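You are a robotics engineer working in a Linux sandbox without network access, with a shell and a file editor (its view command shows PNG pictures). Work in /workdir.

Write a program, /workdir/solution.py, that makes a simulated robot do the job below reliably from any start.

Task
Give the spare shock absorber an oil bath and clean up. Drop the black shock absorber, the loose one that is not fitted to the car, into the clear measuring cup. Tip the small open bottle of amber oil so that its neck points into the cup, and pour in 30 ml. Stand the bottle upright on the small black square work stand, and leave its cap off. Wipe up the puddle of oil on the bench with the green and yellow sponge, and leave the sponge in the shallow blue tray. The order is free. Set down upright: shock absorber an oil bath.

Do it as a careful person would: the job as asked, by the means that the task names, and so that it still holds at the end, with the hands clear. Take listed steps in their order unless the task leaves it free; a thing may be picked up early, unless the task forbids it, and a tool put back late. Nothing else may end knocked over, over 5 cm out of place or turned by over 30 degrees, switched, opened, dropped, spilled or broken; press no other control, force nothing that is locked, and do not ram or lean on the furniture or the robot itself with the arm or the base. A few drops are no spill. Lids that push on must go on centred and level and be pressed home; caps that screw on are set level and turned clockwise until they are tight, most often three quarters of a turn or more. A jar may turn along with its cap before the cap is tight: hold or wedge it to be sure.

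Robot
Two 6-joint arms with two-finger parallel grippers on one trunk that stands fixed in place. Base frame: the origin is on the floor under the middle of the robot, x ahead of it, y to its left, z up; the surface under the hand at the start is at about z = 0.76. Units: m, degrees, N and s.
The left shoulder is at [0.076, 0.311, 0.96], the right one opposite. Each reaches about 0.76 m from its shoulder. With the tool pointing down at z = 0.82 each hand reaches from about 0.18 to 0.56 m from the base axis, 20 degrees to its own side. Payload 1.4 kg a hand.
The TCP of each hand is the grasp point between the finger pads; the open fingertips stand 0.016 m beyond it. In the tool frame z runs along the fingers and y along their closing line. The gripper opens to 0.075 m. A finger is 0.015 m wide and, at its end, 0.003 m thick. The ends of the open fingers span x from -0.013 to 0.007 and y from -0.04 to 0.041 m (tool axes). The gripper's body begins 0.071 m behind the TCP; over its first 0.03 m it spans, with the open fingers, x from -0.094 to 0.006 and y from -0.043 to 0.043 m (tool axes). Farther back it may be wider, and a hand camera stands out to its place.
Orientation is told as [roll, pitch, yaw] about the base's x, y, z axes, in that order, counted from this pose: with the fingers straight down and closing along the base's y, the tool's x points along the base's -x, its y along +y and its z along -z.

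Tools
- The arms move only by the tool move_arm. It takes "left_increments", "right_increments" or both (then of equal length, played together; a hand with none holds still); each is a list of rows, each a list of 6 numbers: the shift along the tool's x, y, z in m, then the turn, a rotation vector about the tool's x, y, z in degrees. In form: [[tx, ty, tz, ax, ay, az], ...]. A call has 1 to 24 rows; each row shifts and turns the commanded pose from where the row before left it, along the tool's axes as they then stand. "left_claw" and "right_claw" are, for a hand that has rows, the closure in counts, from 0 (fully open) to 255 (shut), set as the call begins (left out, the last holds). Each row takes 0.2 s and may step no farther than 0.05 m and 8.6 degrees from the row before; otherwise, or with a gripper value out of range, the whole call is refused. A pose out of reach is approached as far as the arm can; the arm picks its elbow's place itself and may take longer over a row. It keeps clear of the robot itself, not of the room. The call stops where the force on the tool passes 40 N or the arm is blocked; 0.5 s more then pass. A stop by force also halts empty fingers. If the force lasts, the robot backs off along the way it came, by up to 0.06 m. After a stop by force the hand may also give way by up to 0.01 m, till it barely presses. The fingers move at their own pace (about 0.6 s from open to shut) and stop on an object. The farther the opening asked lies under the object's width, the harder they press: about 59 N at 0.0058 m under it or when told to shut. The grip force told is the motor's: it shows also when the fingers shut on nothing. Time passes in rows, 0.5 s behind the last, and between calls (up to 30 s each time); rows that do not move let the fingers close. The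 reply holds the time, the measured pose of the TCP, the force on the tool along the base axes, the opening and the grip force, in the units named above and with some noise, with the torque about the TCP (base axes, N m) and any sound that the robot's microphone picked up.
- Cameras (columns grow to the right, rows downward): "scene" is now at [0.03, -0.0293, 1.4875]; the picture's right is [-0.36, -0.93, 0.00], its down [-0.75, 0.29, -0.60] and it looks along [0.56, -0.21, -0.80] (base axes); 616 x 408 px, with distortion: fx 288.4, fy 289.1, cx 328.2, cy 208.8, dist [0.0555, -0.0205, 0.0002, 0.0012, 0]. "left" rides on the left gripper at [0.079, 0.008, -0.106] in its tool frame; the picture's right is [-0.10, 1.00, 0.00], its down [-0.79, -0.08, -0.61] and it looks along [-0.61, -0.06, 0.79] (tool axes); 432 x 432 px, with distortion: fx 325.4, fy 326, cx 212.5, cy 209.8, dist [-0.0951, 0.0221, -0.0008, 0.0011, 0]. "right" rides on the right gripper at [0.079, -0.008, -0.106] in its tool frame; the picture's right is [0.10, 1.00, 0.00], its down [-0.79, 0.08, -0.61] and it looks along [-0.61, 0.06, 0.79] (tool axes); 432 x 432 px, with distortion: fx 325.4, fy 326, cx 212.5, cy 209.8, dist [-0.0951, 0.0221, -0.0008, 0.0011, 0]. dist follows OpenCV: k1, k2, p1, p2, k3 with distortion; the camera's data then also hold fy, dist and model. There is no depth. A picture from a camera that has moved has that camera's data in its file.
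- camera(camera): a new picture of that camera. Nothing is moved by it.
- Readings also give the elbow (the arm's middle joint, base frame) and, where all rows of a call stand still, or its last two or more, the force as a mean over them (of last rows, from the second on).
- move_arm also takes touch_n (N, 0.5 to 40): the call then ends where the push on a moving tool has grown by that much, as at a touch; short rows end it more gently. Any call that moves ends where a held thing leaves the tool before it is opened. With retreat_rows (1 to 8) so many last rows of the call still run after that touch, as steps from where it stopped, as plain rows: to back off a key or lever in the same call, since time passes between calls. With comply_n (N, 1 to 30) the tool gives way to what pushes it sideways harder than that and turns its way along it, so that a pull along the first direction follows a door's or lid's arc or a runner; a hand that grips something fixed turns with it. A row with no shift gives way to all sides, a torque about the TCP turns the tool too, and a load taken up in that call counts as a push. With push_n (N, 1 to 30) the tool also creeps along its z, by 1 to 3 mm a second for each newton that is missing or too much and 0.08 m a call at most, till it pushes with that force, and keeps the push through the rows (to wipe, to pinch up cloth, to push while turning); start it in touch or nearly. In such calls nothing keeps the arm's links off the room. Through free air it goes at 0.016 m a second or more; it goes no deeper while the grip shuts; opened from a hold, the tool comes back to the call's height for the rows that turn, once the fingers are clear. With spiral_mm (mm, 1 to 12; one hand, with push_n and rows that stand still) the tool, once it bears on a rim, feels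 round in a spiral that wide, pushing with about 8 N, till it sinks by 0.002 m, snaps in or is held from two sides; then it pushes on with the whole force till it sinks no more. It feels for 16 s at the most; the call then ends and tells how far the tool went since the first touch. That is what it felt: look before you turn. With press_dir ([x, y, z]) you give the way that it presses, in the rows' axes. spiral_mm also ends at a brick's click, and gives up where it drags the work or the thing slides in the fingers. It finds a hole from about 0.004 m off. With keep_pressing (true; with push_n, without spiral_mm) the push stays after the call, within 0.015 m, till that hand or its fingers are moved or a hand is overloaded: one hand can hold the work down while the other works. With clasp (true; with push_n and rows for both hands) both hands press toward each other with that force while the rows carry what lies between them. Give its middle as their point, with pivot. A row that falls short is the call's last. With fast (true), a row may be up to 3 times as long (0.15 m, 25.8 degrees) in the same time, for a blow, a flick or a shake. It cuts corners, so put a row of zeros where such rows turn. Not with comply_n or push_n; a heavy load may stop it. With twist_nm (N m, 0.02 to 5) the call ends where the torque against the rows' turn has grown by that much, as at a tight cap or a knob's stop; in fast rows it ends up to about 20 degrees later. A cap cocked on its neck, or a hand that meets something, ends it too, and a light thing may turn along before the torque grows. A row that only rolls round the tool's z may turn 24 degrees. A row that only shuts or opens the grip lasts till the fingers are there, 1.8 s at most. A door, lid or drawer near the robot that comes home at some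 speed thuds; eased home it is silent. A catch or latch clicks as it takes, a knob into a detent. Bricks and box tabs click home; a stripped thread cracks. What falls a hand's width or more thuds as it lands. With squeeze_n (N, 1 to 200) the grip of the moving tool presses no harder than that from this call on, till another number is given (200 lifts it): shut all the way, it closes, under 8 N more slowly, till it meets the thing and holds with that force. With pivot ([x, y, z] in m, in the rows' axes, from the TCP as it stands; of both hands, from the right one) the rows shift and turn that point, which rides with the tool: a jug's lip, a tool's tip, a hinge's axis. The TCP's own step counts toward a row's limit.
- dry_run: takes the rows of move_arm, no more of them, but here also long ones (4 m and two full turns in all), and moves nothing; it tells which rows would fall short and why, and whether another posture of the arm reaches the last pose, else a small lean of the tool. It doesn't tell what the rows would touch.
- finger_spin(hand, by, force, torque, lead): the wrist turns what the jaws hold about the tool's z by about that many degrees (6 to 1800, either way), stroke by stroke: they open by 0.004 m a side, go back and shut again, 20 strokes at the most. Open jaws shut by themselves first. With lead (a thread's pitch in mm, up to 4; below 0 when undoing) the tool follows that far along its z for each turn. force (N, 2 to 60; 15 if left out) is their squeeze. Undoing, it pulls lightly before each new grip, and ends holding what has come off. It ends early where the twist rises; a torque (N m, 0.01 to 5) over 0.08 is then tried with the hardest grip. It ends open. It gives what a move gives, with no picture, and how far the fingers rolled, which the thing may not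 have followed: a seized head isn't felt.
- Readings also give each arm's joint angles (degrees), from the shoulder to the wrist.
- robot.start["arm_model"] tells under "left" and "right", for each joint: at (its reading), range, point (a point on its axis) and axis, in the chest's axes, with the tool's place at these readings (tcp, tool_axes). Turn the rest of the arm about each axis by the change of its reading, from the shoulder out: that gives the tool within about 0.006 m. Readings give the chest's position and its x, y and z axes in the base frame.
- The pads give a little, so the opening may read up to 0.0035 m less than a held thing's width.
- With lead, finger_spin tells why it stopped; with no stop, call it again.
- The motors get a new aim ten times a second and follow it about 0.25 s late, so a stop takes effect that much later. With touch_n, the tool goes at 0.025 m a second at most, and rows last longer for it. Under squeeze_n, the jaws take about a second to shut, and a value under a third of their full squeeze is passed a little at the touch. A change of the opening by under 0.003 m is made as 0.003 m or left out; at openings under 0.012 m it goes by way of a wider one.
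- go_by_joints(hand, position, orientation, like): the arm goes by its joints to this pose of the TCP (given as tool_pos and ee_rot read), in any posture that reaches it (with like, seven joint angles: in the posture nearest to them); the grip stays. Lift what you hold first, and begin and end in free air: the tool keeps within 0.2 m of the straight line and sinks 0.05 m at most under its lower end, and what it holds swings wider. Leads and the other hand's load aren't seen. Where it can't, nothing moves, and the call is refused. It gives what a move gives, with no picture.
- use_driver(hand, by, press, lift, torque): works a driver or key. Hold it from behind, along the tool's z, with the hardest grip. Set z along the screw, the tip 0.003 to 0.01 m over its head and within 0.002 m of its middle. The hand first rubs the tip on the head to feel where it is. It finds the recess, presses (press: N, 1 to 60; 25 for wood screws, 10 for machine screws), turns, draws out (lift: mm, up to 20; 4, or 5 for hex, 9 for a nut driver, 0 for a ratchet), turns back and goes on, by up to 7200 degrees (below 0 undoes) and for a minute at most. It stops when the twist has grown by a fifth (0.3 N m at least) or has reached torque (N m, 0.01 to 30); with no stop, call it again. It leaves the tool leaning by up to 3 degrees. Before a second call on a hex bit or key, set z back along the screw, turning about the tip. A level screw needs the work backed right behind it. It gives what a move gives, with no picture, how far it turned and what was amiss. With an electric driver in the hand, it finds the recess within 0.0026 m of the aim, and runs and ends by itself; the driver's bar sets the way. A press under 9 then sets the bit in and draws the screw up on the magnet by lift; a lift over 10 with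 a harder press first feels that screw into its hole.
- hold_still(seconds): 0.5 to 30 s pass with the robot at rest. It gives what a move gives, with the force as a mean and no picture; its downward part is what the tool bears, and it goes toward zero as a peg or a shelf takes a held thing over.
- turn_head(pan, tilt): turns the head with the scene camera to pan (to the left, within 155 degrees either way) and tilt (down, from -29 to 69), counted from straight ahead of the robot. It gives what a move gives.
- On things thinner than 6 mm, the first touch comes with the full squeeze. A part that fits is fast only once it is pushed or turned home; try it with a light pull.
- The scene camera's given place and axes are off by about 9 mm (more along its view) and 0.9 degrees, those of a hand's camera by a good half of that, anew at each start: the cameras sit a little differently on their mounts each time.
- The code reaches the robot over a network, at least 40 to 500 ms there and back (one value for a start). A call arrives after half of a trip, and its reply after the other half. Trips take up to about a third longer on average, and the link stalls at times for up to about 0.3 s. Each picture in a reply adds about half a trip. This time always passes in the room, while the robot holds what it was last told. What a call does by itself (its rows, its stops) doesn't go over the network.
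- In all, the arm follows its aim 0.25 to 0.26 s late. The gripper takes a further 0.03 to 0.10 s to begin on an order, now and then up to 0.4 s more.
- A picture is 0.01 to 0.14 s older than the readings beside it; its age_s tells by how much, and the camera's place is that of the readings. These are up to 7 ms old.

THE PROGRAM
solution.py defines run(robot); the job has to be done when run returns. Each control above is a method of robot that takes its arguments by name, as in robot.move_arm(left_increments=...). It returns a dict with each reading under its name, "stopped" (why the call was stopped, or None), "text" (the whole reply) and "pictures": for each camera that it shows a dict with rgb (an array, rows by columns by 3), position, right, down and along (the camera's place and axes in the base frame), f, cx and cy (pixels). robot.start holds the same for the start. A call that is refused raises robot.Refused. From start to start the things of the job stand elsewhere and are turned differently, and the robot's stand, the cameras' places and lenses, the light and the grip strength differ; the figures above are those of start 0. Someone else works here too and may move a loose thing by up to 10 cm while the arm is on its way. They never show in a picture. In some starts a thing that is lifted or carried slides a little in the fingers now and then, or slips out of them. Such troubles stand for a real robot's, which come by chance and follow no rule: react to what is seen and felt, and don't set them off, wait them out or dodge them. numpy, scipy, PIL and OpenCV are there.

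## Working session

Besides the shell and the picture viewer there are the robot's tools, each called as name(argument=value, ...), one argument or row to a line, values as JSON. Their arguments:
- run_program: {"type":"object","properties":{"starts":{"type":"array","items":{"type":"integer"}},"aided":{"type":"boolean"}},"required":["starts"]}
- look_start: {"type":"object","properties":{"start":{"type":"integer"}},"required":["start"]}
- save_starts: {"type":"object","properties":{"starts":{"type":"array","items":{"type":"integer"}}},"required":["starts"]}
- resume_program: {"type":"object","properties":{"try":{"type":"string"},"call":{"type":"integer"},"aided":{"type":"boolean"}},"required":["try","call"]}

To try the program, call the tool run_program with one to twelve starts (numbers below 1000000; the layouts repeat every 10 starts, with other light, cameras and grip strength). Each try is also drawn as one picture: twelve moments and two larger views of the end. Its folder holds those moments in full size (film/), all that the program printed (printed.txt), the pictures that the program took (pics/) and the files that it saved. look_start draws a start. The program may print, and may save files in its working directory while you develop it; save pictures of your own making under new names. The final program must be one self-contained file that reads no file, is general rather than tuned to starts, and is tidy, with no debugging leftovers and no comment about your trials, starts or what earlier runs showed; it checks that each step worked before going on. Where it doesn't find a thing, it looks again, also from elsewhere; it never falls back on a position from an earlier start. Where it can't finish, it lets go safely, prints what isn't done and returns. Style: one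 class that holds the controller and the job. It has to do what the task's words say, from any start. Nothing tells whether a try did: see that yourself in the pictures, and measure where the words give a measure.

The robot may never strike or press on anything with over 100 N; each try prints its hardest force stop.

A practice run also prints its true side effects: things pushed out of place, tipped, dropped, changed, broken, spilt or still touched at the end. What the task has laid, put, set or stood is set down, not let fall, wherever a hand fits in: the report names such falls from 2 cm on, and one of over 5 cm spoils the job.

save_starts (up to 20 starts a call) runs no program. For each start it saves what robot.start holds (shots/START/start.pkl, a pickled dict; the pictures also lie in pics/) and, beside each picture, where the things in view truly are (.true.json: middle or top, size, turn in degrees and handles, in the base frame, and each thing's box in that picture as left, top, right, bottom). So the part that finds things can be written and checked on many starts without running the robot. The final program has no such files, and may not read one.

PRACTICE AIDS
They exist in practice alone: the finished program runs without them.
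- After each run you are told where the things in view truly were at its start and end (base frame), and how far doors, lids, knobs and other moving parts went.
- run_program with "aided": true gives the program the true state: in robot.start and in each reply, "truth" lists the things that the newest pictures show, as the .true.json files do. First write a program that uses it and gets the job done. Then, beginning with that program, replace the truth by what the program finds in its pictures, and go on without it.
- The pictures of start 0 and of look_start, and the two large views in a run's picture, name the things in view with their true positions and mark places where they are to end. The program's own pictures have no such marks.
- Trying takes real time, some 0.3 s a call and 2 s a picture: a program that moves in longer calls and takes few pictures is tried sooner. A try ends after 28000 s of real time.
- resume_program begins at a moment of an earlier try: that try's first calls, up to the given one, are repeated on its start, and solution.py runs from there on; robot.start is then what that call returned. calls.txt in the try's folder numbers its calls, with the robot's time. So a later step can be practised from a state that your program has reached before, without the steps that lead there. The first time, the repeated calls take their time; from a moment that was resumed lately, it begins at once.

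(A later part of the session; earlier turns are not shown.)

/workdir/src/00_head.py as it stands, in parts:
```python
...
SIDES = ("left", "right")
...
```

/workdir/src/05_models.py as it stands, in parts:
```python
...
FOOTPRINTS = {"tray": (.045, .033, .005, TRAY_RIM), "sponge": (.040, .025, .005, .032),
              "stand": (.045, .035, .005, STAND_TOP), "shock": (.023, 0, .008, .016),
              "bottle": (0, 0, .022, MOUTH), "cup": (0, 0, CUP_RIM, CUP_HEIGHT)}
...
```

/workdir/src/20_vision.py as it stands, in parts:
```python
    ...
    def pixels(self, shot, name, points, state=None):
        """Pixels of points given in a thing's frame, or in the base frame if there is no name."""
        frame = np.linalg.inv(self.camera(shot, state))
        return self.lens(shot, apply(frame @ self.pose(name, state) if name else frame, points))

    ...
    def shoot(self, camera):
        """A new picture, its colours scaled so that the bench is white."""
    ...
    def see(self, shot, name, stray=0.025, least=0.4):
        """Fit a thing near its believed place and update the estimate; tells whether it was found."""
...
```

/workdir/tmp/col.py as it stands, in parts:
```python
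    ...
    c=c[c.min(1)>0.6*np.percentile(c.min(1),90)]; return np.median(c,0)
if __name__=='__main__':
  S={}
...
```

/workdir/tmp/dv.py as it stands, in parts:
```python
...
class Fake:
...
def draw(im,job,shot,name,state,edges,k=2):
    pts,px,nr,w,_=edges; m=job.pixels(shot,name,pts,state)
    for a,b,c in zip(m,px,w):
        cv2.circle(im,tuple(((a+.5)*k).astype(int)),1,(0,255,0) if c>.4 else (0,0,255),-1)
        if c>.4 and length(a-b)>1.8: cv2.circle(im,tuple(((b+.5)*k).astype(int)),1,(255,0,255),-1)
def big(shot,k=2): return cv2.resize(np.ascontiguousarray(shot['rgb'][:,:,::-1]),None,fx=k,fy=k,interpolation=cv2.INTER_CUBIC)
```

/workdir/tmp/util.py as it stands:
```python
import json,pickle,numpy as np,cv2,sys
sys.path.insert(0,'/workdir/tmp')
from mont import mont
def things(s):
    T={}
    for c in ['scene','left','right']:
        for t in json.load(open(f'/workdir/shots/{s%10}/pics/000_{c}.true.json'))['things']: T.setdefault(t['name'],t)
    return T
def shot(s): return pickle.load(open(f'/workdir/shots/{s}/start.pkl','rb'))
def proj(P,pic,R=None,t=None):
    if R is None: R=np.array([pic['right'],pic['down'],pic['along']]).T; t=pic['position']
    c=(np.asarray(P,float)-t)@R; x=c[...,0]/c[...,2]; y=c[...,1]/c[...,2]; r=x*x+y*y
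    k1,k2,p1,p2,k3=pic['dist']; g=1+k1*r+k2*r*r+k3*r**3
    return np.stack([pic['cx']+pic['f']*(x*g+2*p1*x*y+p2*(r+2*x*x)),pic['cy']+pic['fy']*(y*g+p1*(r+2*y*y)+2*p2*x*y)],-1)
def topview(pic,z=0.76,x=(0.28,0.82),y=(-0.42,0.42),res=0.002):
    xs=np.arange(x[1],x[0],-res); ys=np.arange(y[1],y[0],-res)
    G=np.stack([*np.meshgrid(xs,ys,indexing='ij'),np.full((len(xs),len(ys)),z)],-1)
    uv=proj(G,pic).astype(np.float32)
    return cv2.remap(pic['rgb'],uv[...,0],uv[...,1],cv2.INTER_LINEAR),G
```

run_program(
  starts=[0,1],
  aided=true,
)

```text
start 0: the program ran to its end; ended at 367 s after 181 calls; force stops 0; side effects: shock oil is still touched; picture: runs/015_start0/film.png
truly, at the start (base frame, m): shock absorber middle [0.368, 0.114, 0.768], turned 28.0 degrees; measuring cup middle [0.504, 0.145, 0.79], turned 62.0 degrees; shock oil bottle middle [0.584, -0.058, 0.814], turned -125.0 degrees; car work stand top [0.62, 0.1, 0.81], turned 180.0 degrees; sponge middle [0.422, -0.133, 0.776]; parts tray middle [0.564, -0.188, 0.77], turned 76.0 degrees; battery pack middle [0.655, -0.17, 0.771], turned -94.0 degrees; electric motor middle [0.755, -0.32, 0.787], turned -90.0 degrees; battery pack middle [0.725, -0.16, 0.771], turned -87.0 degrees; electric motor middle [0.755, -0.38, 0.787], turned -90.0 degrees; oil bottle cap middle [0.66, -0.02, 0.768], turned -90.0 degrees; charger mode dial middle [0.831, -0.235, 0.81], turned to 0.0 degrees (shut 0.0, open 120.0); soldering iron middle [0.75, -0.538, 0.794], turned -90.0 degrees
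truly, at the end (base frame, m): shock absorber middle [0.368, 0.114, 0.768], turned 28.0 degrees; measuring cup middle [0.504, 0.145, 0.79], turned 62.0 degrees; shock oil bottle middle [0.412, 0.5, 0.997], turned -54.0 degrees; car work stand top [0.62, 0.1, 0.81], turned 180.0 degrees; sponge middle [0.575, -0.19, 0.794]; parts tray middle [0.567, -0.188, 0.77], turned 76.0 degrees; kitchen scale tare button middle [0.639, 0.53, 0.779], slid to -0.0 (shut 0.0, open 0.002); kitchen scale middle [0.725, 0.585, 0.769], turned -90.0 degrees; paint brush middle [0.649, 0.79, 0.768], turned -90.0 degrees
truly, parts that move: charger mode dial turns from 0 (shut) to 120 (open) degrees: 0 at the start, 0 to 0 on the way, 0 at the end; front left car wheel turns from 0 (shut) to 360 (open) degrees: -0 at the start, -0 to -0 on the way, -0 at the end; charger start key slides from 0 (shut) to 2 (open) mm: -0 at the start, -0 to -0 on the way, -0 at the end; front suspension arm turns from 0 (shut) to 6 (open) degrees: -0 at the start, -0 to -0 on the way, -0 at the end; front suspension arm turns from 0 (shut) to 6 (open) degrees: -0 at the start, -0 to -0 on the way, -0 at the end; front right car wheel turns from 0 (shut) to 360 (open) degrees: -0 at the start, -0 to -0 on the way, -0 at the end; kitchen scale tare button slides from 0 (shut) to 2 (open) mm: -0 at the start, -0 to -0 on the way, -0 at the end; left steering hub turns from -18 (shut) to 18 (open) degrees: -0 at the start, -0 to -0 on the way, -0 at the end
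stand_bottle: the bottle is not where it was expected
stand_bottle: the bottle is not where it was expected
stand_bottle: the bottle is not where it was expected
stand_bottle: the bottle is not where it was expected
bathe_shock: the shock is not where it was expected
bathe_shock: the shock is not where it was expected
bathe_shock: the shock is not where it was expected
bathe_shock: the shock is not where it was expected
wipe: the right arm was stopped: stopped in row 1 (right hand): the held thing left the tool; the commanded pose is now the measured one
wipe: there is still oil on the bench
wipe: there is no free way to wipe
wipe: there is no free way to wipe

start 1: the program ran to its end; ended at 263 s after 135 calls; force stops 0; side effects: motor lead was pushed out of place; sponge is still touched; picture: runs/015_start1/film.png
truly, at the start (base frame, m): shock absorber middle [0.545, 0.268, 0.768], turned -149.0 degrees; measuring cup middle [0.442, 0.188, 0.79], turned 85.0 degrees; shock oil bottle middle [0.62, 0.008, 0.814], turned 174.0 degrees; car work stand top [0.67, 0.15, 0.81], turned -180.0 degrees; sponge middle [0.434, -0.069, 0.776]; parts tray middle [0.593, -0.101, 0.77], turned -51.0 degrees; motor wire middle [0.701, -0.362, 0.762], turned -80.0 degrees; solder reel middle [0.715, -0.456, 0.772], turned -90.0 degrees; motor wire middle [0.736, -0.362, 0.762], turned -90.0 degrees; battery pack middle [0.705, -0.12, 0.771], turned -94.0 degrees; electric motor middle [0.805, -0.33, 0.787], turned -90.0 degrees; electric motor middle [0.805, -0.27, 0.787], turned -90.0 degrees; battery pack middle [0.775, -0.11, 0.771], turned -87.0 degrees
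truly, at the end (base frame, m): shock absorber middle [0.439, 0.178, 0.793], turned 121.0 degrees; measuring cup middle [0.442, 0.188, 0.79], turned 85.0 degrees; shock oil bottle middle [0.665, 0.146, 0.864], turned -175.0 degrees; car work stand top [0.67, 0.15, 0.81], turned 180.0 degrees; sponge middle [0.598, -0.101, 0.829]; parts tray middle [0.593, -0.101, 0.77], turned -51.0 degrees; battery pack middle [0.705, -0.12, 0.771], turned -94.0 degrees; oil bottle cap middle [0.71, 0.03, 0.768], turned -90.0 degrees; battery pack middle [0.775, -0.11, 0.771], turned -87.0 degrees; car work stand middle [0.67, 0.15, 0.785], turned -90.0 degrees; electric motor middle [0.805, -0.27, 0.787], turned -90.0 degrees; motor wire middle [0.746, -0.322, 0.762], turned -97.0 degrees; charger mode dial middle [0.881, -0.185, 0.81], turned to 0.0 degrees (shut 0.0, open 120.0); electric motor middle [0.805, -0.33, 0.787], turned -90.0 degrees; front left car wheel middle [0.844, 0.124, 0.793], turned to -0.0 degrees (shut 0.0, open 360.0); left steering hub middle [0.85, 0.14, 0.792], turned to -0.0 degrees (shut -18.0, open 18.0)
truly, parts that move: charger mode dial turns from 0 (shut) to 120 (open) degrees: 0 at the start, 0 to 0 on the way, 0 at the end; front left car wheel turns from 0 (shut) to 360 (open) degrees: -0 at the start, -0 to -0 on the way, -0 at the end; front suspension arm turns from 0 (shut) to 6 (open) degrees: -0 at the start, -0 to -0 on the way, -0 at the end; front suspension arm turns from 0 (shut) to 6 (open) degrees: -0 at the start, -0 to -0 on the way, -0 at the end; front right car wheel turns from 0 (shut) to 360 (open) degrees: -0 at the start, -0 to -0 on the way, -0 at the end; kitchen scale tare button slides from 0 (shut) to 2 (open) mm: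 -0 at the start, -0 to -0 on the way, -0 at the end; left steering hub turns from -18 (shut) to 18 (open) degrees: -0 at the start, -0 to -0 on the way, -0 at the end; right steering hub turns from -18 (shut) to 18 (open) degrees: -0 at the start, -0 to -0 on the way, -0 at the end
bathe_shock: the shock is not where it was expected
wipe: the sponge is not where it was expected
wipe: the sponge is not where it was expected
wipe: the sponge is not where it was expected
wipe: the sponge is not where it was expected
stow_sponge: the tray is not where it was expected
stow_sponge: the tray is not where it was expected
stow_sponge: the tray is not where it was expected
stow_sponge: the tray is not where it was expected
```

```bash
cd /workdir && cat runs/015_start0/out.txt
```

```text
== survey 2.5
#0 scene t=6.6
  search tray (0.98, array([ 0.548, -0.188])) (0.3, array([ 0.8428, -0.2455]))
     tray ok q1.00 s0.16 u0.16 e(-17 -1 0) y1
  search sponge (0.92, array([ 0.4079, -0.1359])) (0.26, array([ 0.6746, -0.1254]))
     sponge ok q0.97 s0.25 u0.25 e(-17 -0 0)
  search stand (0.85, array([0.5936, 0.0971])) (0.34, array([ 0.6766, -0.4991]))
     stand ok q0.88 s0.08 u0.08 e(-22 -1 0)
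  search shock (0.77, array([0.3479, 0.1122])) (0.34, array([ 0.7344, -0.3286]))
     shock ok q0.87 s0.13 u0.13 e(-19 -1 0) y-9
  search bottle (0.86, array([ 0.5624, -0.0558])) (0.57, array([ 0.3762, -0.1102]))
     bottle ok q0.96 s0.04 u0.04 e(-18 2 0)
  search cup (0.83, array([0.4844, 0.1481])) (0.5, array([ 0.5722, -0.0551]))
     cup ok q0.84 s0.03 u0.03 e(-18 2 0)
== calibrate 6.6
#1 right t=12.8
     right ok q0.89 s2.48 u2.47 
     tray ok q0.97 s1.83 u2.89 e(-7 -2 0) y1
     sponge ok q1.00 s2.52 u3.41 e(-3 -3 0)
     stand ok q0.75 s0.98 u6.59 e(-12 0 25)
     bottle ok q0.97 s0.11 u0.55 e(-5 5 0)
#2 right t=16.5
     right ok q0.91 s0.54 u0.52 
     tray ok q0.94 s1.47 u1.18 e(-2 6 0) y0
     sponge NO q0.65 s1.78 e(-1 4 0)
     stand ok q0.75 s0.46 u1.23 e(-5 1 25)
     shock ok q0.92 s0.08 u0.47 e(-2 1 0) y-8
     bottle ok q0.80 s0.31 u0.61 e(1 5 0)
#3 left t=24.5
     left ok q0.89 s3.91 u3.83 
     tray ok q0.90 s1.67 u1.30 e(3 3 0) y0
     sponge ok q0.80 s0.46 u0.74 e(5 1 0)
     stand ok q0.65 s1.66 u2.81 e(-2 -0 25)
     bottle NO q0.39 s2.42 e(2 4 0)
#4 left t=28.5
     left ok q0.77 s0.20 u0.20 
     stand NO q0.62 s0.98 e(-2 -0 25)
     bottle ok q0.83 s0.88 u2.59 e(2 4 0)
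     cup ok q0.83 s0.45 u0.59 e(2 2 0)
#5 left t=31.2
     left ok q0.89 s0.67 u0.66 
     tray ok q0.98 s1.63 u2.51 e(4 3 0) y0
     stand NO q0.45 s0.40 e(0 -0 25)
     bottle ok q0.67 s0.01 u0.14 e(4 3 0)
     cup ok q0.49 s0.08 u1.95 e(3 1 0)
== pour 31.2
#6 left t=35.2
     left ok q0.86 s0.17 u0.17 
     tray ok q0.85 s1.10 u1.77 e(4 3 0) y-0
     bottle ok q0.85 s4.96 u14.53 e(7 -3 0)
#7 left t=37.8
     left ok q0.80 s0.11 u0.11 
     tray ok q0.83 s0.50 u0.68 e(6 1 0) y-0
     bottle ok q0.74 s2.09 u2.14 e(7 -2 0)
  grasping bottle e(7 -2 0) [0.584, -0.058, 0.814] 0 tool [ 0.5921 -0.0601  0.8153] open 0.075 [2.8, -2.5, -1.2]
#8 left t=45.6
     tray ok q0.81 s0.24 u3.57 e(7 -0 0) y-0
     bottle ok q0.55 s0.04 u0.72 e(8 -2 -0) t0/1
  pour plan -120.0 -15.0 [0.1207 0.0551 0.0423 0.0285 0.0195 0.0225] 100.0 0.34 16.0 0.1087 0.0386 24.5195
#9 left t=56.4
     tray ok q0.92 s0.17 u1.03 e(7 -1 0) y-0
     stand NO q0.65 s0.07 e(4 -2 25)
     shock ok q0.66 s0.07 u2.81 e(5 -0 0) y-8
     bottle ok q0.49 s0.03 u0.75 e(4 -1 -2) t35/36
     cup ok q0.68 s0.81 u1.07 e(6 1 0)
#10 right t=56.4
     right ok q0.71 s0.14 u0.13 
     stand NO q0.59 s0.97 e(4 -2 25)
     shock ok q0.72 s0.54 u1.89 e(5 -1 0) y-8
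     cup ok q0.92 s0.07 u0.25 e(6 1 0)
#11 right t=59.0
     right ok q0.62 s0.08 u0.08 
     stand NO q0.62 s1.50 e(4 -2 25)
     shock ok q0.71 s0.35 u0.35 e(5 -1 0) y-8
     cup ok q0.88 s0.05 u0.35 e(5 1 0)
#12 right t=60.4
  FLOW step 60.4 52.6 0.0 e(4 -3 -4) t53/54
#13 right t=61.6
  FLOW step 61.6 56.1 0.0 e(5 -3 -4) t56/57
#14 right t=62.8
  FLOW step 62.8 59.1 0.0 e(4 -3 -4) t59/60
#15 right t=64.0
  FLOW step 64.0 61.6 0.0 e(4 -3 -4) t62/62
#16 right t=65.2
  FLOW step 65.2 65.0 0.0 e(5 -3 -4) t65/66
#17 right t=66.4
  FLOW step 66.4 68.0 0.0 e(4 -3 -4) t68/69
#18 right t=67.6
  FLOW step 67.6 70.9 0.0 e(5 -2 -4) t71/72
#19 right t=68.8
  FLOW step 68.8 73.7 0.0 e(5 -2 -4) t74/75
#20 right t=70.1
  FLOW step 70.1 76.8 0.0 e(5 -3 -5) t77/78
#21 right t=71.3
  FLOW step 71.3 79.7 0.0 e(5 -3 -4) t80/81
#22 right t=72.5
  FLOW step 72.5 82.7 0.0 e(5 -3 -4) t83/84
#23 right t=73.7
  FLOW step 73.7 85.7 0.0 e(5 -2 -3) t86/87
#24 right t=74.9
  level 0.0044 [ 0.9186 -0.5954] 0.9147 -0.0935
  FLOW step 74.9 88.7 5.9 e(5 -3 -4) t89/90
#25 right t=76.2
  level 0.0104 [ 0.8276 -0.5989] 0.8995 -0.1029
  FLOW step 76.2 91.6 14.3 e(5 -2 -4) t92/93
#26 right t=77.4
  level 0.0165 [ 0.8184 -0.5522] 0.8759 -0.1333
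  FLOW step 77.4 94.8 23.3 e(5 -2 -4) t95/96
#27 right t=78.6
  level 0.022 [ 0.5136 -0.4848] 0.8579 -0.1614
  FLOW step 78.6 97.5 32.2 e(4 -3 -3) t97/98
#28 right t=79.8
  level 0.0289 [ 0.3604 -0.4561] 0.8789 -0.1398
  FLOW deep 79.8 104.8 43.8 e(5 -2 -4) t105/106
#29 right t=81.0
  level 0.0331 [ 0.3512 -0.532 ] 0.9165 -0.1233
  FLOW deep 81.0 105.1 51.4 e(5 1 -3) t105/106
#30 right t=83.5
  level 0.034 [ 0.5465 -0.8149] 0.892 -0.1178
  FLOW back 83.5 50.2 52.9 e(5 -1 -4) t50/51
== stand_bottle 89.8
#31 left t=97.0
     bottle NO q0.18 s2.97 e(8 -1 -1) t0/1
  TROUBLE RuntimeError('the bottle is not where it was expected')
#32 scene t=103.4
     tray ok q1.00 s0.01 u0.03 e(6 0 0) y-0
     sponge ok q0.97 s0.03 u0.09 e(7 1 0)
     stand ok q0.84 s0.02 u0.10 e(4 -2 0)
     shock ok q0.87 s0.01 u0.02 e(5 -1 0) y-8
     cup ok q0.73 s0.02 u0.09 e(5 1 0)
== stand_bottle 103.4
#33 left t=109.3
     bottle NO q0.19 s2.02 e(11 -1 -1) t0/1
  TROUBLE RuntimeError('the bottle is not where it was expected')
#34 scene t=115.7
     tray ok q1.00 s0.01 u0.02 e(6 0 0) y-0
     sponge ok q0.97 s0.02 u0.05 e(7 1 0)
     stand ok q0.86 s0.02 u0.06 e(4 -1 0)
     shock ok q0.88 s0.01 u0.01 e(5 -1 0) y-8
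     cup ok q0.73 s0.01 u0.06 e(5 1 0)
== stand_bottle 115.7
#35 left t=121.0
     bottle NO q0.15 s3.78 e(13 0 0) t1/4
  TROUBLE RuntimeError('the bottle is not where it was expected')
#36 scene t=127.5
     tray ok q1.00 s0.00 u0.02 e(6 1 0) y-0
     sponge ok q0.97 s0.02 u0.04 e(7 1 0)
     stand ok q0.86 s0.01 u0.04 e(4 -1 0)
     shock ok q0.88 s0.01 u0.01 e(5 -1 0) y-8
     cup ok q0.71 s0.02 u0.05 e(5 1 0)
== stand_bottle 127.5
#37 left t=132.8
     bottle NO q0.21 s0.53 e(13 1 3) t0/7
  TROUBLE RuntimeError('the bottle is not where it was expected')
== bathe_shock 132.8
#38 left t=143.1
     shock ok q0.44 s0.01 u0.86 e(4 -1 0) y-8
#39 left t=145.7
     shock NO  e(4 -1 0) y-8
  TROUBLE RuntimeError('the shock is not where it was expected')
#40 scene t=166.1
     tray ok q1.00 s0.00 u0.02 e(6 1 0) y0
     sponge ok q0.97 s0.02 u0.03 e(6 1 0)
     stand ok q0.86 s0.01 u0.03 e(3 -1 0)
     shock ok q0.88 s0.00 u0.01 e(4 -1 0) y-8
     cup ok q0.74 s0.01 u0.03 e(5 1 0)
== bathe_shock 166.1
#41 left t=185.4
     shock ok q0.44 s0.01 u0.50 e(4 -1 0) y-8
#42 left t=188.0
     shock NO  e(4 -1 0) y-8
  TROUBLE RuntimeError('the shock is not where it was expected')
#43 scene t=208.4
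     tray ok q1.00 s0.00 u0.02 e(6 1 0) y0
     sponge ok q0.97 s0.01 u0.02 e(6 1 0)
     stand ok q0.84 s0.01 u0.02 e(3 -1 0)
     shock ok q0.88 s0.00 u0.01 e(4 -1 0) y-8
     cup ok q0.72 s0.01 u0.03 e(5 1 0)
== bathe_shock 208.4
#44 left t=227.7
     shock NO q0.28 s0.00 e(4 -1 0) y-8
  TROUBLE RuntimeError('the shock is not where it was expected')
#45 scene t=248.0
     tray ok q1.00 s0.00 u0.02 e(6 1 0) y0
     sponge ok q0.97 s0.01 u0.02 e(6 1 0)
     stand ok q0.84 s0.01 u0.02 e(3 -0 0)
     shock ok q0.88 s0.00 u0.01 e(4 -1 0) y-8
     cup ok q0.71 s0.01 u0.03 e(5 1 0)
== bathe_shock 248.0
#46 left t=267.4
     shock ok q0.43 s0.00 u0.09 e(4 -1 0) y-8
#47 left t=270.0
     shock NO  e(4 -1 0) y-8
  TROUBLE RuntimeError('the shock is not where it was expected')
== wipe 270.0
#48 right t=274.1
     right ok q0.86 s0.16 u0.16 
     tray ok q0.97 s0.32 u0.21 e(6 2 0) y0
     sponge ok q0.95 s0.84 u0.97 e(6 2 0)
     stand ok q0.76 s0.04 u1.49 e(3 0 25)
#49 right t=276.9
     right ok q0.93 s0.14 u0.13 
     tray ok q0.96 s0.22 u0.33 e(6 2 0) y0
     sponge ok q0.87 s1.50 u1.48 e(6 3 0)
  grasping sponge e(6 3 0) [0.422, -0.133, 0.776] None tool [ 0.4246 -0.1293  0.7867] open 0.075 [-3.1, -0.7, 0.9]
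  STOPPED stopped in row 1 (right hand): the held thing left the tool; the commanded pose is now the measured one
  TROUBLE RuntimeError('the right arm was stopped: stopped in row 1 (right hand): the held thing left the tool; the commanded pose is now the measured one')
#50 scene t=306.4
     tray ok q1.00 s0.00 u0.02 e(6 3 0) y0
     sponge ok q0.97 s0.01 u0.02 e(5 3 0)
     stand ok q0.88 s0.01 u0.02 e(3 0 0)
     shock ok q0.89 s0.01 u0.01 e(4 0 0) y-8
     cup ok q0.75 s0.01 u0.02 e(5 2 0)
== wipe 306.4
#51 right t=310.6
     right ok q0.85 s0.07 u0.07 
     tray ok q0.98 s0.17 u0.50 e(6 3 0) y0
     sponge ok q0.96 s0.58 u0.70 e(5 3 0)
     stand ok q0.71 s0.04 u0.91 e(3 0 25)
#52 right t=313.4
     right ok q0.93 s0.07 u0.07 
     tray ok q0.96 s0.32 u0.37 e(6 3 0) y0
     sponge ok q0.88 s0.52 u0.67 e(5 3 0)
  grasping sponge e(5 3 0) [0.423, -0.133, 0.776] None tool [ 0.4224 -0.1293  0.7865] open 0.0748 [3.2, 1.0, -1.4]
#53 right t=321.1
     tray ok q0.90 s0.32 u2.66 e(6 3 0) y-0
     sponge ok q0.55 s0.23 u2.44 e(5 4 -2)
#54 right t=332.6
     sponge ok q0.50 s0.10 u1.66 e(4 3 1)
     stand ok q0.70 s0.86 u2.11 e(3 0 25)
     shock NO q0.51 s0.10 e(4 0 0) y-8
#55 scene t=339.4
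     tray ok q1.00 s0.01 u0.02 e(6 3 0) y0
     stand ok q0.85 s0.01 u0.02 e(3 1 0)
     shock ok q0.88 s0.01 u0.01 e(4 0 0) y-8
     cup ok q0.73 s0.02 u0.03 e(5 2 0)
  TROUBLE RuntimeError('there is still oil on the bench')
#56 scene t=340.9
     tray ok q1.00 s0.01 u0.02 e(6 3 0) y0
     stand ok q0.87 s0.01 u0.02 e(3 1 0)
     shock ok q0.88 s0.00 u0.01 e(4 0 0) y-8
     cup ok q0.73 s0.02 u0.03 e(5 2 0)
== wipe 340.9
  TROUBLE RuntimeError('there is no free way to wipe')
#57 scene t=342.5
     tray ok q1.00 s0.01 u0.02 e(6 3 0) y0
     stand ok q0.87 s0.01 u0.01 e(3 1 0)
     shock ok q0.88 s0.00 u0.00 e(4 0 0) y-8
     cup ok q0.73 s0.01 u0.02 e(5 2 0)
== wipe 342.5
  TROUBLE RuntimeError('there is no free way to wipe')
== stow_sponge 342.5
#58 right t=347.1
     tray ok q0.85 s0.67 u2.20 e(6 3 0) y0
     sponge ok q0.53 s0.11 u0.63 e(6 -0 -1)
     stand NO q0.60 s0.26 e(3 1 25)
     shock ok q0.78 s0.02 u0.91 e(4 0 0) y-8
#59 right t=353.7
     tray ok q0.72 s0.26 u0.99 e(6 3 0) y0
     sponge ok q0.50 s0.16 u0.18 e(6 -1 -1)
     shock ok q0.67 s0.02 u0.22 e(4 0 0) y-8
  releasing sponge e(6 1 -5) [0.565, -0.185, 0.786] None tool [ 0.5694 -0.1896  0.797 ] open 0.0409 [-3.2, -1.1, 0.7]
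#60 right t=362.7
     right ok q0.89 s0.06 u0.06 
     tray NO q0.52 s0.09 e(3 3 0) y0
     sponge ok q0.53 s0.87 u4.59 e(3 8 -14)
     stand ok q0.80 s0.35 u2.95 e(3 1 25)
     shock ok q0.71 s0.10 u0.66 e(4 -0 0) y-8
     cup ok q0.94 s0.01 u0.10 e(5 2 0)
end 367.1 [ 0.726  -0.3296  0.971  -1.5616 -1.264   1.7123] [-0.0201 -0.2787  0.5635 -2.0291  1.0108 -0.4474]
```

View /workdir/runs/015_start0/film.png

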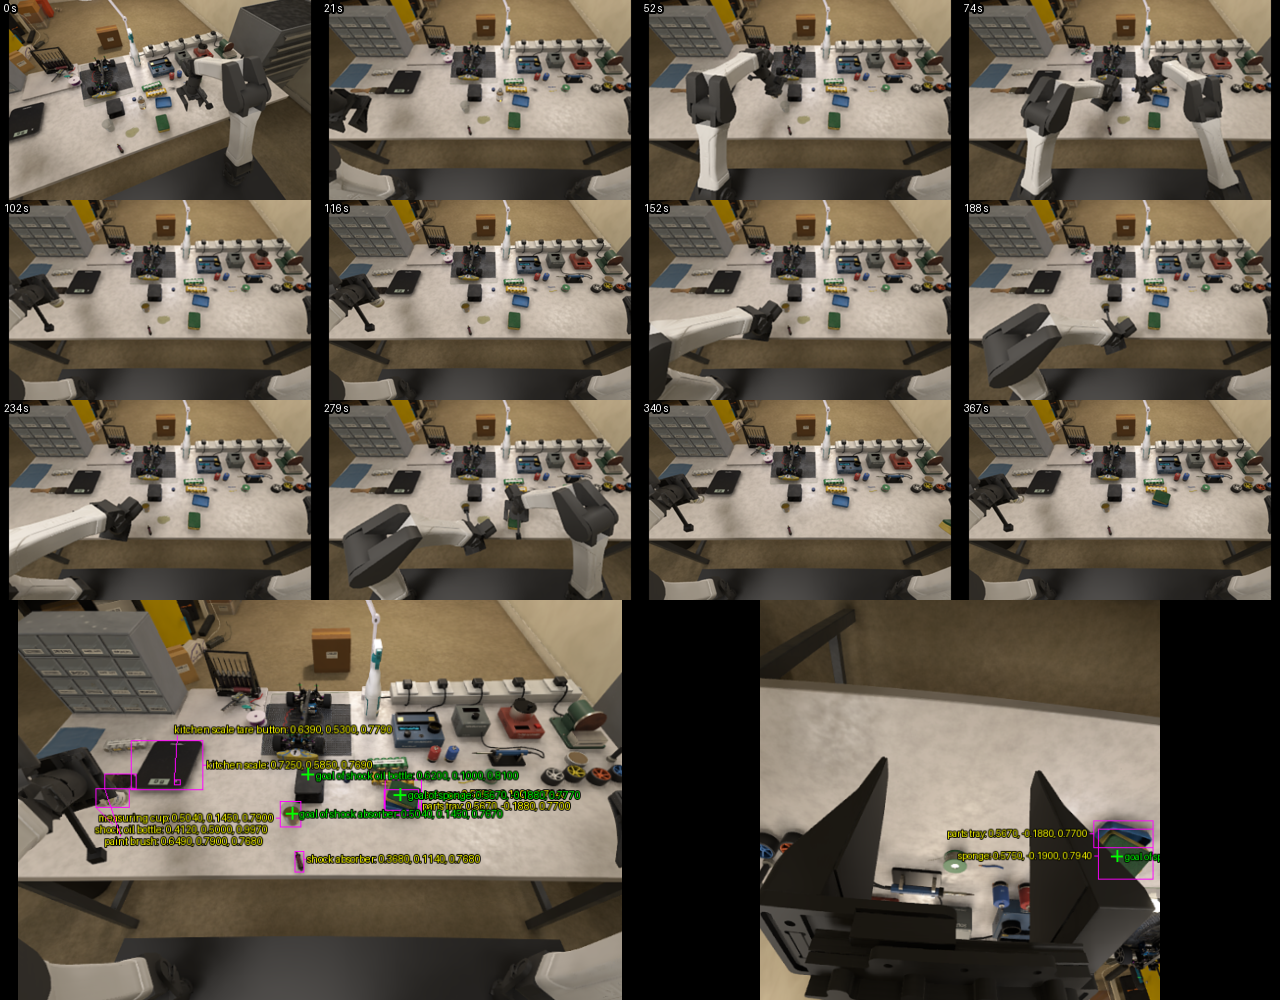

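```bash
cd /workdir && cat runs/015_start1/out.txt; cat tmp/dv.py
```

```text
== survey 2.5
#0 scene t=6.5
  search tray (0.99, array([ 0.62 , -0.092])) (0.14, array([ 0.8153, -0.3345]))
     tray ok q1.00 s0.07 u0.07 e(26 10 0) y-1
  search sponge (0.92, array([ 0.456, -0.056])) (0.24, array([ 0.7642, -0.062 ]))
     sponge ok q0.94 s0.53 u0.52 e(18 13 0)
  search stand (0.77, array([0.6887, 0.1644])) (0.32, array([ 0.78 , -0.488]))
     stand ok q0.77 s0.23 u0.23 e(22 13 0)
  search shock (0.8, array([0.5691, 0.2858])) (0.29, array([ 0.8231, -0.2616]))
     shock ok q0.74 s0.10 u0.11 e(28 20 0) y-9
  search bottle (0.95, array([0.6396, 0.0229])) (0.66, array([ 0.7141, -0.0532]))
     bottle ok q0.96 s0.08 u0.08 e(22 13 0)
  search cup (0.99, array([0.464 , 0.2056])) (0.49, array([0.8664, 0.0407]))
     cup ok q0.99 s0.03 u0.03 e(22 16 0)
== calibrate 6.5
#1 right t=12.7
     right ok q0.80 s3.97 u3.96 
     tray ok q0.97 s1.21 u2.02 e(13 10 0) y-0
     stand NO q0.63 s6.30 e(18 10 25)
     bottle ok q0.91 s0.04 u0.47 e(17 12 0)
#2 right t=16.7
     right ok q0.86 s0.35 u0.34 
     tray ok q0.96 s0.46 u0.79 e(14 11 0) y-0
     sponge ok q0.90 s1.47 u2.44 e(13 8 0)
     stand ok q0.75 s1.62 u1.40 e(16 7 25)
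     shock ok q0.81 s0.09 u1.11 e(22 12 0) y-8
     bottle ok q0.88 s0.04 u0.76 e(14 8 0)
#3 left t=25.0
     left ok q0.69 s3.19 u3.19 
     tray ok q0.93 s5.37 u8.11 e(8 7 0) y-1
     sponge ok q0.82 s1.25 u6.63 e(6 8 0)
     stand NO q0.39 s0.21 e(8 8 25)
     bottle NO q0.55 s3.69 e(8 9 0)
#4 left t=28.8
     left ok q0.72 s0.32 u0.32 
     stand ok q0.72 s3.82 u9.55 e(-1 8 25)
     shock ok q0.81 s0.34 u7.17 e(-3 10 0) y-8
     bottle ok q0.80 s1.10 u0.81 e(-3 11 0)
#5 left t=31.5
     left ok q0.92 s0.16 u0.16 
     tray ok q0.89 s0.44 u0.42 e(-2 10 0) y1
     stand NO q0.51 s0.02 e(-6 9 25)
     shock ok q0.86 s0.03 u1.98 e(-4 11 0) y-8
     cup ok q0.66 s0.07 u1.18 e(-6 9 0)
== pour 31.5
#6 left t=35.5
     left ok q0.88 s0.16 u0.16 
     tray ok q0.95 s0.97 u1.91 e(-2 10 0) y1
     bottle ok q0.72 s0.65 u2.10 e(-4 11 0)
#7 left t=37.8
     left ok q0.88 s0.10 u0.10 
     tray ok q0.94 s0.51 u1.99 e(-2 9 0) y1
     bottle ok q0.74 s0.92 u1.42 e(-4 10 0)
  grasping bottle e(-4 10 0) [0.62, 0.008, 0.814] 0 tool [0.6165 0.0176 0.8157] open 0.0749 [-1.2, -0.2, -0.8]
#8 left t=45.6
     tray ok q0.93 s0.24 u1.41 e(-1 9 0) y1
     bottle ok q0.64 s0.05 u1.26 e(-3 10 -0) t1/1
  pour plan -120.0 -15.0 [0.1207 0.0551 0.0423 0.0285 0.019  0.0223] 110.0 0.34 16.0 0.1113 0.0419 23.8132
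#9 left t=57.3
     tray ok q0.99 s0.10 u2.24 e(-1 8 0) y1
     bottle ok q0.68 s0.10 u1.01 e(-10 6 -4) t36/36
     cup NO q0.45 s0.28 e(-7 7 0)
#10 right t=57.3
     right ok q0.59 s0.22 u0.22 
     shock ok q0.91 s0.56 u2.48 e(-7 9 0) y-8
     cup ok q0.64 s0.12 u1.82 e(-7 7 0)
#11 right t=59.6
     right ok q0.57 s0.17 u0.17 
     shock ok q0.88 s0.00 u0.13 e(-7 9 0) y-8
     cup NO q0.59 s0.09 e(-7 7 0)
#12 right t=63.9
  level 0.0211 [ 0.215  -1.1382] 0.8198 -0.1046
  FLOW pulse 63.9 49.9 30.7 e(-10 6 -5) t50/50
#13 right t=68.4
  level 0.0334 [ 0.1561 -2.619 ] 0.8295 0.0269
  FLOW pulse 68.4 49.9 51.8 e(-11 7 -5) t50/50
== stand_bottle 75.1
#14 left t=80.5
     bottle ok q0.56 s0.05 u0.36 e(-4 11 -1) t0/1
  releasing bottle e(-5 11 -1) t0/1 [0.666, 0.146, 0.864] 1 tool [0.6593 0.1581 0.8633] open 0.0422 [-3.3, 0.7, 2.2]
#15 left t=91.8
     left ok q0.86 s0.10 u0.10 
     stand ok q0.82 s1.21 u7.37 e(-10 10 25)
     bottle ok q0.80 s0.30 u0.44 e(-6 10 0)
== bathe_shock 91.8
#16 left t=96.0
     left ok q0.86 s0.06 u0.06 
     stand NO q0.45 s0.24 e(-9 10 25)
     shock ok q0.66 s0.01 u1.32 e(-9 10 0) y-7
#17 left t=99.8
     left ok q0.91 s0.05 u0.05 
     stand NO q0.37 s3.33 e(-10 11 25)
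     shock ok q0.61 s0.01 u1.68 e(-9 10 0) y-7
  grasping shock e(-9 10 0) y-7 [0.545, 0.268, 0.768] 0 tool [0.5497 0.2851 0.7787] open 0.0401 [-0.5, -0.5, -1.1]
#18 left t=111.1
     stand NO q0.46 s3.98 e(-10 11 25)
     shock ok q0.71 s0.09 u1.56 e(-10 9 0)
#19 left t=116.8
     tray ok q0.95 s0.17 u2.01 e(-1 9 0) y2
     sponge ok q0.65 s0.28 u0.69 e(-3 5 0)
     shock ok q0.51 s0.02 u0.07 e(-9 10 -1)
#20 left t=121.1
     tray ok q0.94 s0.15 u0.57 e(-1 9 0) y2
     sponge NO q0.60 s0.45 e(-2 5 0)
     shock NO q0.38 s0.76 e(-9 10 -1)
  TROUBLE RuntimeError('the shock is not where it was expected')
#21 scene t=127.1
     tray ok q1.00 s0.01 u0.08 e(-1 9 0) y2
     sponge ok q0.95 s0.06 u0.09 e(-3 5 0)
     stand ok q0.85 s0.02 u0.06 e(-10 10 0)
     cup ok q0.93 s0.01 u0.09 e(-8 7 0)
== bathe_shock 127.1
#22 left t=132.0
     tray ok q0.95 s0.08 u3.14 e(-1 9 0) y2
     sponge ok q0.67 s0.17 u0.54 e(-3 5 0)
     shock ok q0.51 s0.03 u0.08 e(-9 9 -1)
#23 left t=136.3
     tray ok q0.93 s0.07 u0.63 e(-2 9 0) y2
     sponge NO q0.58 s0.52 e(-3 5 0)
     shock ok q0.56 s0.04 u0.03 e(-9 10 -1)
     cup NO q0.45 s0.27 e(-8 7 0)
  releasing shock e(-11 9 -3) [0.444, 0.179, 0.819] 52 tool [0.4328 0.1851 0.8368] open 0.0149 [1.2, 0.6, 0.7]
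#24 left t=147.0
     left ok q0.90 s0.03 u0.03 
     tray ok q0.90 s0.00 u0.06 e(-2 9 0) y2
     stand NO q0.45 s0.20 e(-10 10 25)
     bottle ok q0.82 s0.12 u2.15 e(-6 10 0)
     cup NO q0.65 s0.01 e(-8 7 0)
== wipe 150.7
#25 right t=154.7
     right ok q0.73 s0.06 u0.06 
     tray ok q0.90 s0.64 u0.64 e(-1 9 0) y2
     sponge ok q0.78 s0.57 u2.86 e(-4 5 0)
     stand NO q0.56 s0.06 e(-10 10 25)
     bottle NO q0.50 s0.70 e(-7 10 0)
     cup ok q0.79 s0.30 u5.41 e(-8 7 0)
#26 right t=157.5
     right ok q0.78 s0.14 u0.14 
     tray ok q0.86 s0.17 u0.93 e(-2 9 0) y2
     sponge ok q0.52 s0.36 u1.22 e(-4 6 0)
     stand NO q0.61 s0.84 e(-10 10 25)
     bottle ok q0.80 s0.17 u0.80 e(-6 10 0)
  grasping sponge e(-4 6 0) [0.434, -0.069, 0.776] None tool [ 0.4216 -0.0673  0.7835] open 0.0749 [-0.7, -0.6, -0.7]
#27 right t=166.3
     tray ok q0.85 s0.75 u0.33 e(-2 10 0) y2
     sponge NO q0.35 s0.41 e(-7 5 0)
  TROUBLE RuntimeError('the sponge is not where it was expected')
#28 scene t=172.3
     tray ok q1.00 s0.01 u0.07 e(-2 10 0) y2
     stand ok q0.87 s0.01 u0.03 e(-10 10 0)
     cup ok q0.80 s0.00 u0.02 e(-8 7 0)
== wipe 172.3
#29 right t=186.0
     sponge NO q0.33 s0.43 e(-8 7 4)
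  TROUBLE RuntimeError('the sponge is not where it was expected')
#30 scene t=193.9
     tray ok q1.00 s0.01 u0.04 e(-2 10 0) y2
     stand ok q0.86 s0.01 u0.02 e(-10 10 0)
     cup ok q0.81 s0.00 u0.01 e(-8 7 0)
== wipe 193.9
#31 right t=207.0
     sponge NO q0.33 s0.34 e(-4 11 2)
  TROUBLE RuntimeError('the sponge is not where it was expected')
#32 scene t=212.8
     tray ok q1.00 s0.01 u0.04 e(-2 10 0) y1
     stand ok q0.87 s0.01 u0.02 e(-10 10 0)
     cup ok q0.82 s0.00 u0.01 e(-8 7 0)
== wipe 212.8
#33 right t=225.8
     sponge NO q0.34 s0.50 e(-5 11 2)
  TROUBLE RuntimeError('the sponge is not where it was expected')
== stow_sponge 225.8
#34 right t=229.1
     tray NO  e(-3 10 0) y1
  TROUBLE RuntimeError('the tray is not where it was expected')
#35 scene t=235.2
     tray ok q1.00 s0.01 u0.03 e(-3 10 0) y1
     stand ok q0.84 s0.01 u0.01 e(-10 10 0)
     cup ok q0.79 s0.00 u0.01 e(-8 7 0)
== stow_sponge 235.2
#36 right t=240.5
     tray NO  e(-3 10 0) y1
  TROUBLE RuntimeError('the tray is not where it was expected')
#37 scene t=246.7
     tray ok q1.00 s0.01 u0.02 e(-3 10 0) y1
     stand ok q0.88 s0.01 u0.02 e(-10 10 0)
     cup ok q0.80 s0.00 u0.01 e(-8 7 0)
== stow_sponge 246.7
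#38 right t=251.7
     tray NO  e(-3 10 0) y1
  TROUBLE RuntimeError('the tray is not where it was expected')
#39 scene t=257.8
     tray ok q1.00 s0.01 u0.02 e(-3 10 0) y1
     stand ok q0.86 s0.01 u0.01 e(-10 10 0)
     cup ok q0.79 s0.00 u0.00 e(-8 7 0)
== stow_sponge 257.8
#40 right t=262.9
     tray NO  e(-3 10 0) y1
  TROUBLE RuntimeError('the tray is not where it was expected')
end 262.9 [ 0.8828  0.5165  0.2181  2.993   1.6954 -4.027 ] [ 0.1108 -0.0322  0.3204  0.0587  2.0699 -0.1686]
import sys,glob; sys.path.insert(0,'/workdir/tmp')
from util import *
exec(''.join(open(f).read() for f in sorted(glob.glob('/workdir/src/*.py'))))
np.set_printoptions(precision=4,suppress=True,linewidth=200)
NAMES={'shock':'shock absorber','cup':'measuring cup','bottle':'shock oil bottle','stand':'car work stand','sponge':'sponge','tray':'parts tray'}
def truepose(t):
    c=t.get('centre') or t['top']; y=t.get('yaw')
    if y is None: d=np.subtract(t['corners'][0],t['corners'][1]); y=heading(d)
    return shift([c[0],c[1],BENCH])@about(Z,float(y))
class Fake:
    def __init__(s,start): s.start=start; s.next=start['pictures']
    def camera(s,camera): return {'pictures':{camera:s.next[camera]}}
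def draw(im,job,shot,name,state,edges,k=2):
    pts,px,nr,w,_=edges; m=job.pixels(shot,name,pts,state)
    for a,b,c in zip(m,px,w):
        cv2.circle(im,tuple(((a+.5)*k).astype(int)),1,(0,255,0) if c>.4 else (0,0,255),-1)
        if c>.4 and length(a-b)>1.8: cv2.circle(im,tuple(((b+.5)*k).astype(int)),1,(255,0,255),-1)
def big(shot,k=2): return cv2.resize(np.ascontiguousarray(shot['rgb'][:,:,::-1]),None,fx=k,fy=k,interpolation=cv2.INTER_CUBIC)
```

```bash
cd /workdir && cat > tmp/rp.py <<'EOF'
"""replay: python tmp/rp.py RUN i,j,k [names] [k] [crop] -> tmp/a.png"""
from dv import *
import pickle,copy
class R(OilBath):
    im=None; k=2
    def note(s,k,*a):
        if k=='see':
            s.last=a
            if s.im is not None: draw(s.im,s,a[0],a[1],a[2],a[3],s.k)
_c={}
def load(run):
    if run not in _c: _c[run]=pickle.load(open(glob.glob(f'/workdir/runs/{run}*/log.pkl')[0],'rb'))
    return _c[run]
def restore(run,i,cls=R):
    L=load(run); f=Fake(L['start']); j=cls(f)
    sn=copy.deepcopy(next(e[2] for e in L['log'] if e[0]=='shoot' and e[1]==i))
    for k in('state','cov','anchor','holder','reading','posture','white','done'): setattr(j,k,sn[k])
    p=L['pics'][i]; f.next={p['camera']:p}; j.truth=sn['truth']
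    return j,j.shoot(p['camera']),[e[2:] for e in L['log'] if e[0]=='see' and e[1]==i]
def tile(ims,cols):
    h=max(i.shape[0] for i in ims); w=max(i.shape[1] for i in ims)
    ims=[cv2.copyMakeBorder(i,0,h-i.shape[0],0,w-i.shape[1],cv2.BORDER_CONSTANT) for i in ims]
    while len(ims)%cols: ims.append(np.zeros_like(ims[0]))
    return np.vstack([np.hstack(ims[i:i+cols]) for i in range(0,len(ims),cols)])
if __name__=='__main__':
    ims=[]; names=sys.argv[2].split(',') if len(sys.argv)>2 and sys.argv[2]!='-' else None; K=float(sys.argv[3]) if len(sys.argv)>3 else 1.4
    for spec in sys.argv[1].split('+'):
      run,idx=spec.split(':')
      for i in map(int,idx.split(',')):
        j,sh,sees=restore(run,i); j.k=K; im=big(sh,K)
        for name,stray,least,ok in sees:
            j.im=im if not names or name in names else None; j.last=None
            if name in j.anchor or name in SIDES:
                r=j.see(sh,name,stray,least)
                if j.im is not None: print(run,i,name,r,None if j.last is None else np.round(j.last[4:],2))
        if len(sys.argv)>4:
            c=j.pixels(sh,names[0],np.array([[0,0,FOOTPRINTS[names[0]][3]/2]]))[0]; w=int(sys.argv[4]); im=cv2.getRectSubPix(im,(int(w*K),int(w*K)),tuple(c*K))
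        cv2.putText(im,f'{run} {i}',(5,15),0,.5,(255,255,0),1); ims.append(im)
    cv2.imwrite('/workdir/tmp/a.png',tile(ims,min(len(ims),max(1,int(1900/ims[0].shape[1])))))
EOF
python tmp/rp.py 015_start0:6,7,8,9,31,37 - 1.4
```

```text
015_start0 6 left True [0.86 0.17]
015_start0 6 tray True [0.85 1.1 ]
015_start0 6 sponge False None
015_start0 6 stand False None
015_start0 6 shock False None
015_start0 6 bottle True [0.85 4.96]
015_start0 6 cup False None
015_start0 7 left True [0.8  0.11]
015_start0 7 tray True [0.83 0.5 ]
015_start0 7 sponge False None
015_start0 7 stand False None
015_start0 7 shock False None
015_start0 7 bottle True [0.74 2.09]
015_start0 7 cup False None
015_start0 8 tray True [0.81 0.24]
015_start0 8 sponge False None
015_start0 8 stand False None
015_start0 8 shock False None
015_start0 8 bottle True [0.55 0.04]
015_start0 8 cup False None
015_start0 9 tray True [0.92 0.17]
015_start0 9 sponge False None
015_start0 9 stand False [0.65 0.07]
015_start0 9 shock True [0.66 0.07]
015_start0 9 bottle True [0.49 0.03]
015_start0 9 cup True [0.68 0.81]
015_start0 31 tray False None
015_start0 31 sponge False None
015_start0 31 stand False None
015_start0 31 shock False None
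015_start0 31 bottle False [0.18 2.97]
015_start0 37 tray False None
015_start0 37 sponge False None
015_start0 37 stand False None
015_start0 37 shock False None
015_start0 37 bottle False [0.21 0.53]
```

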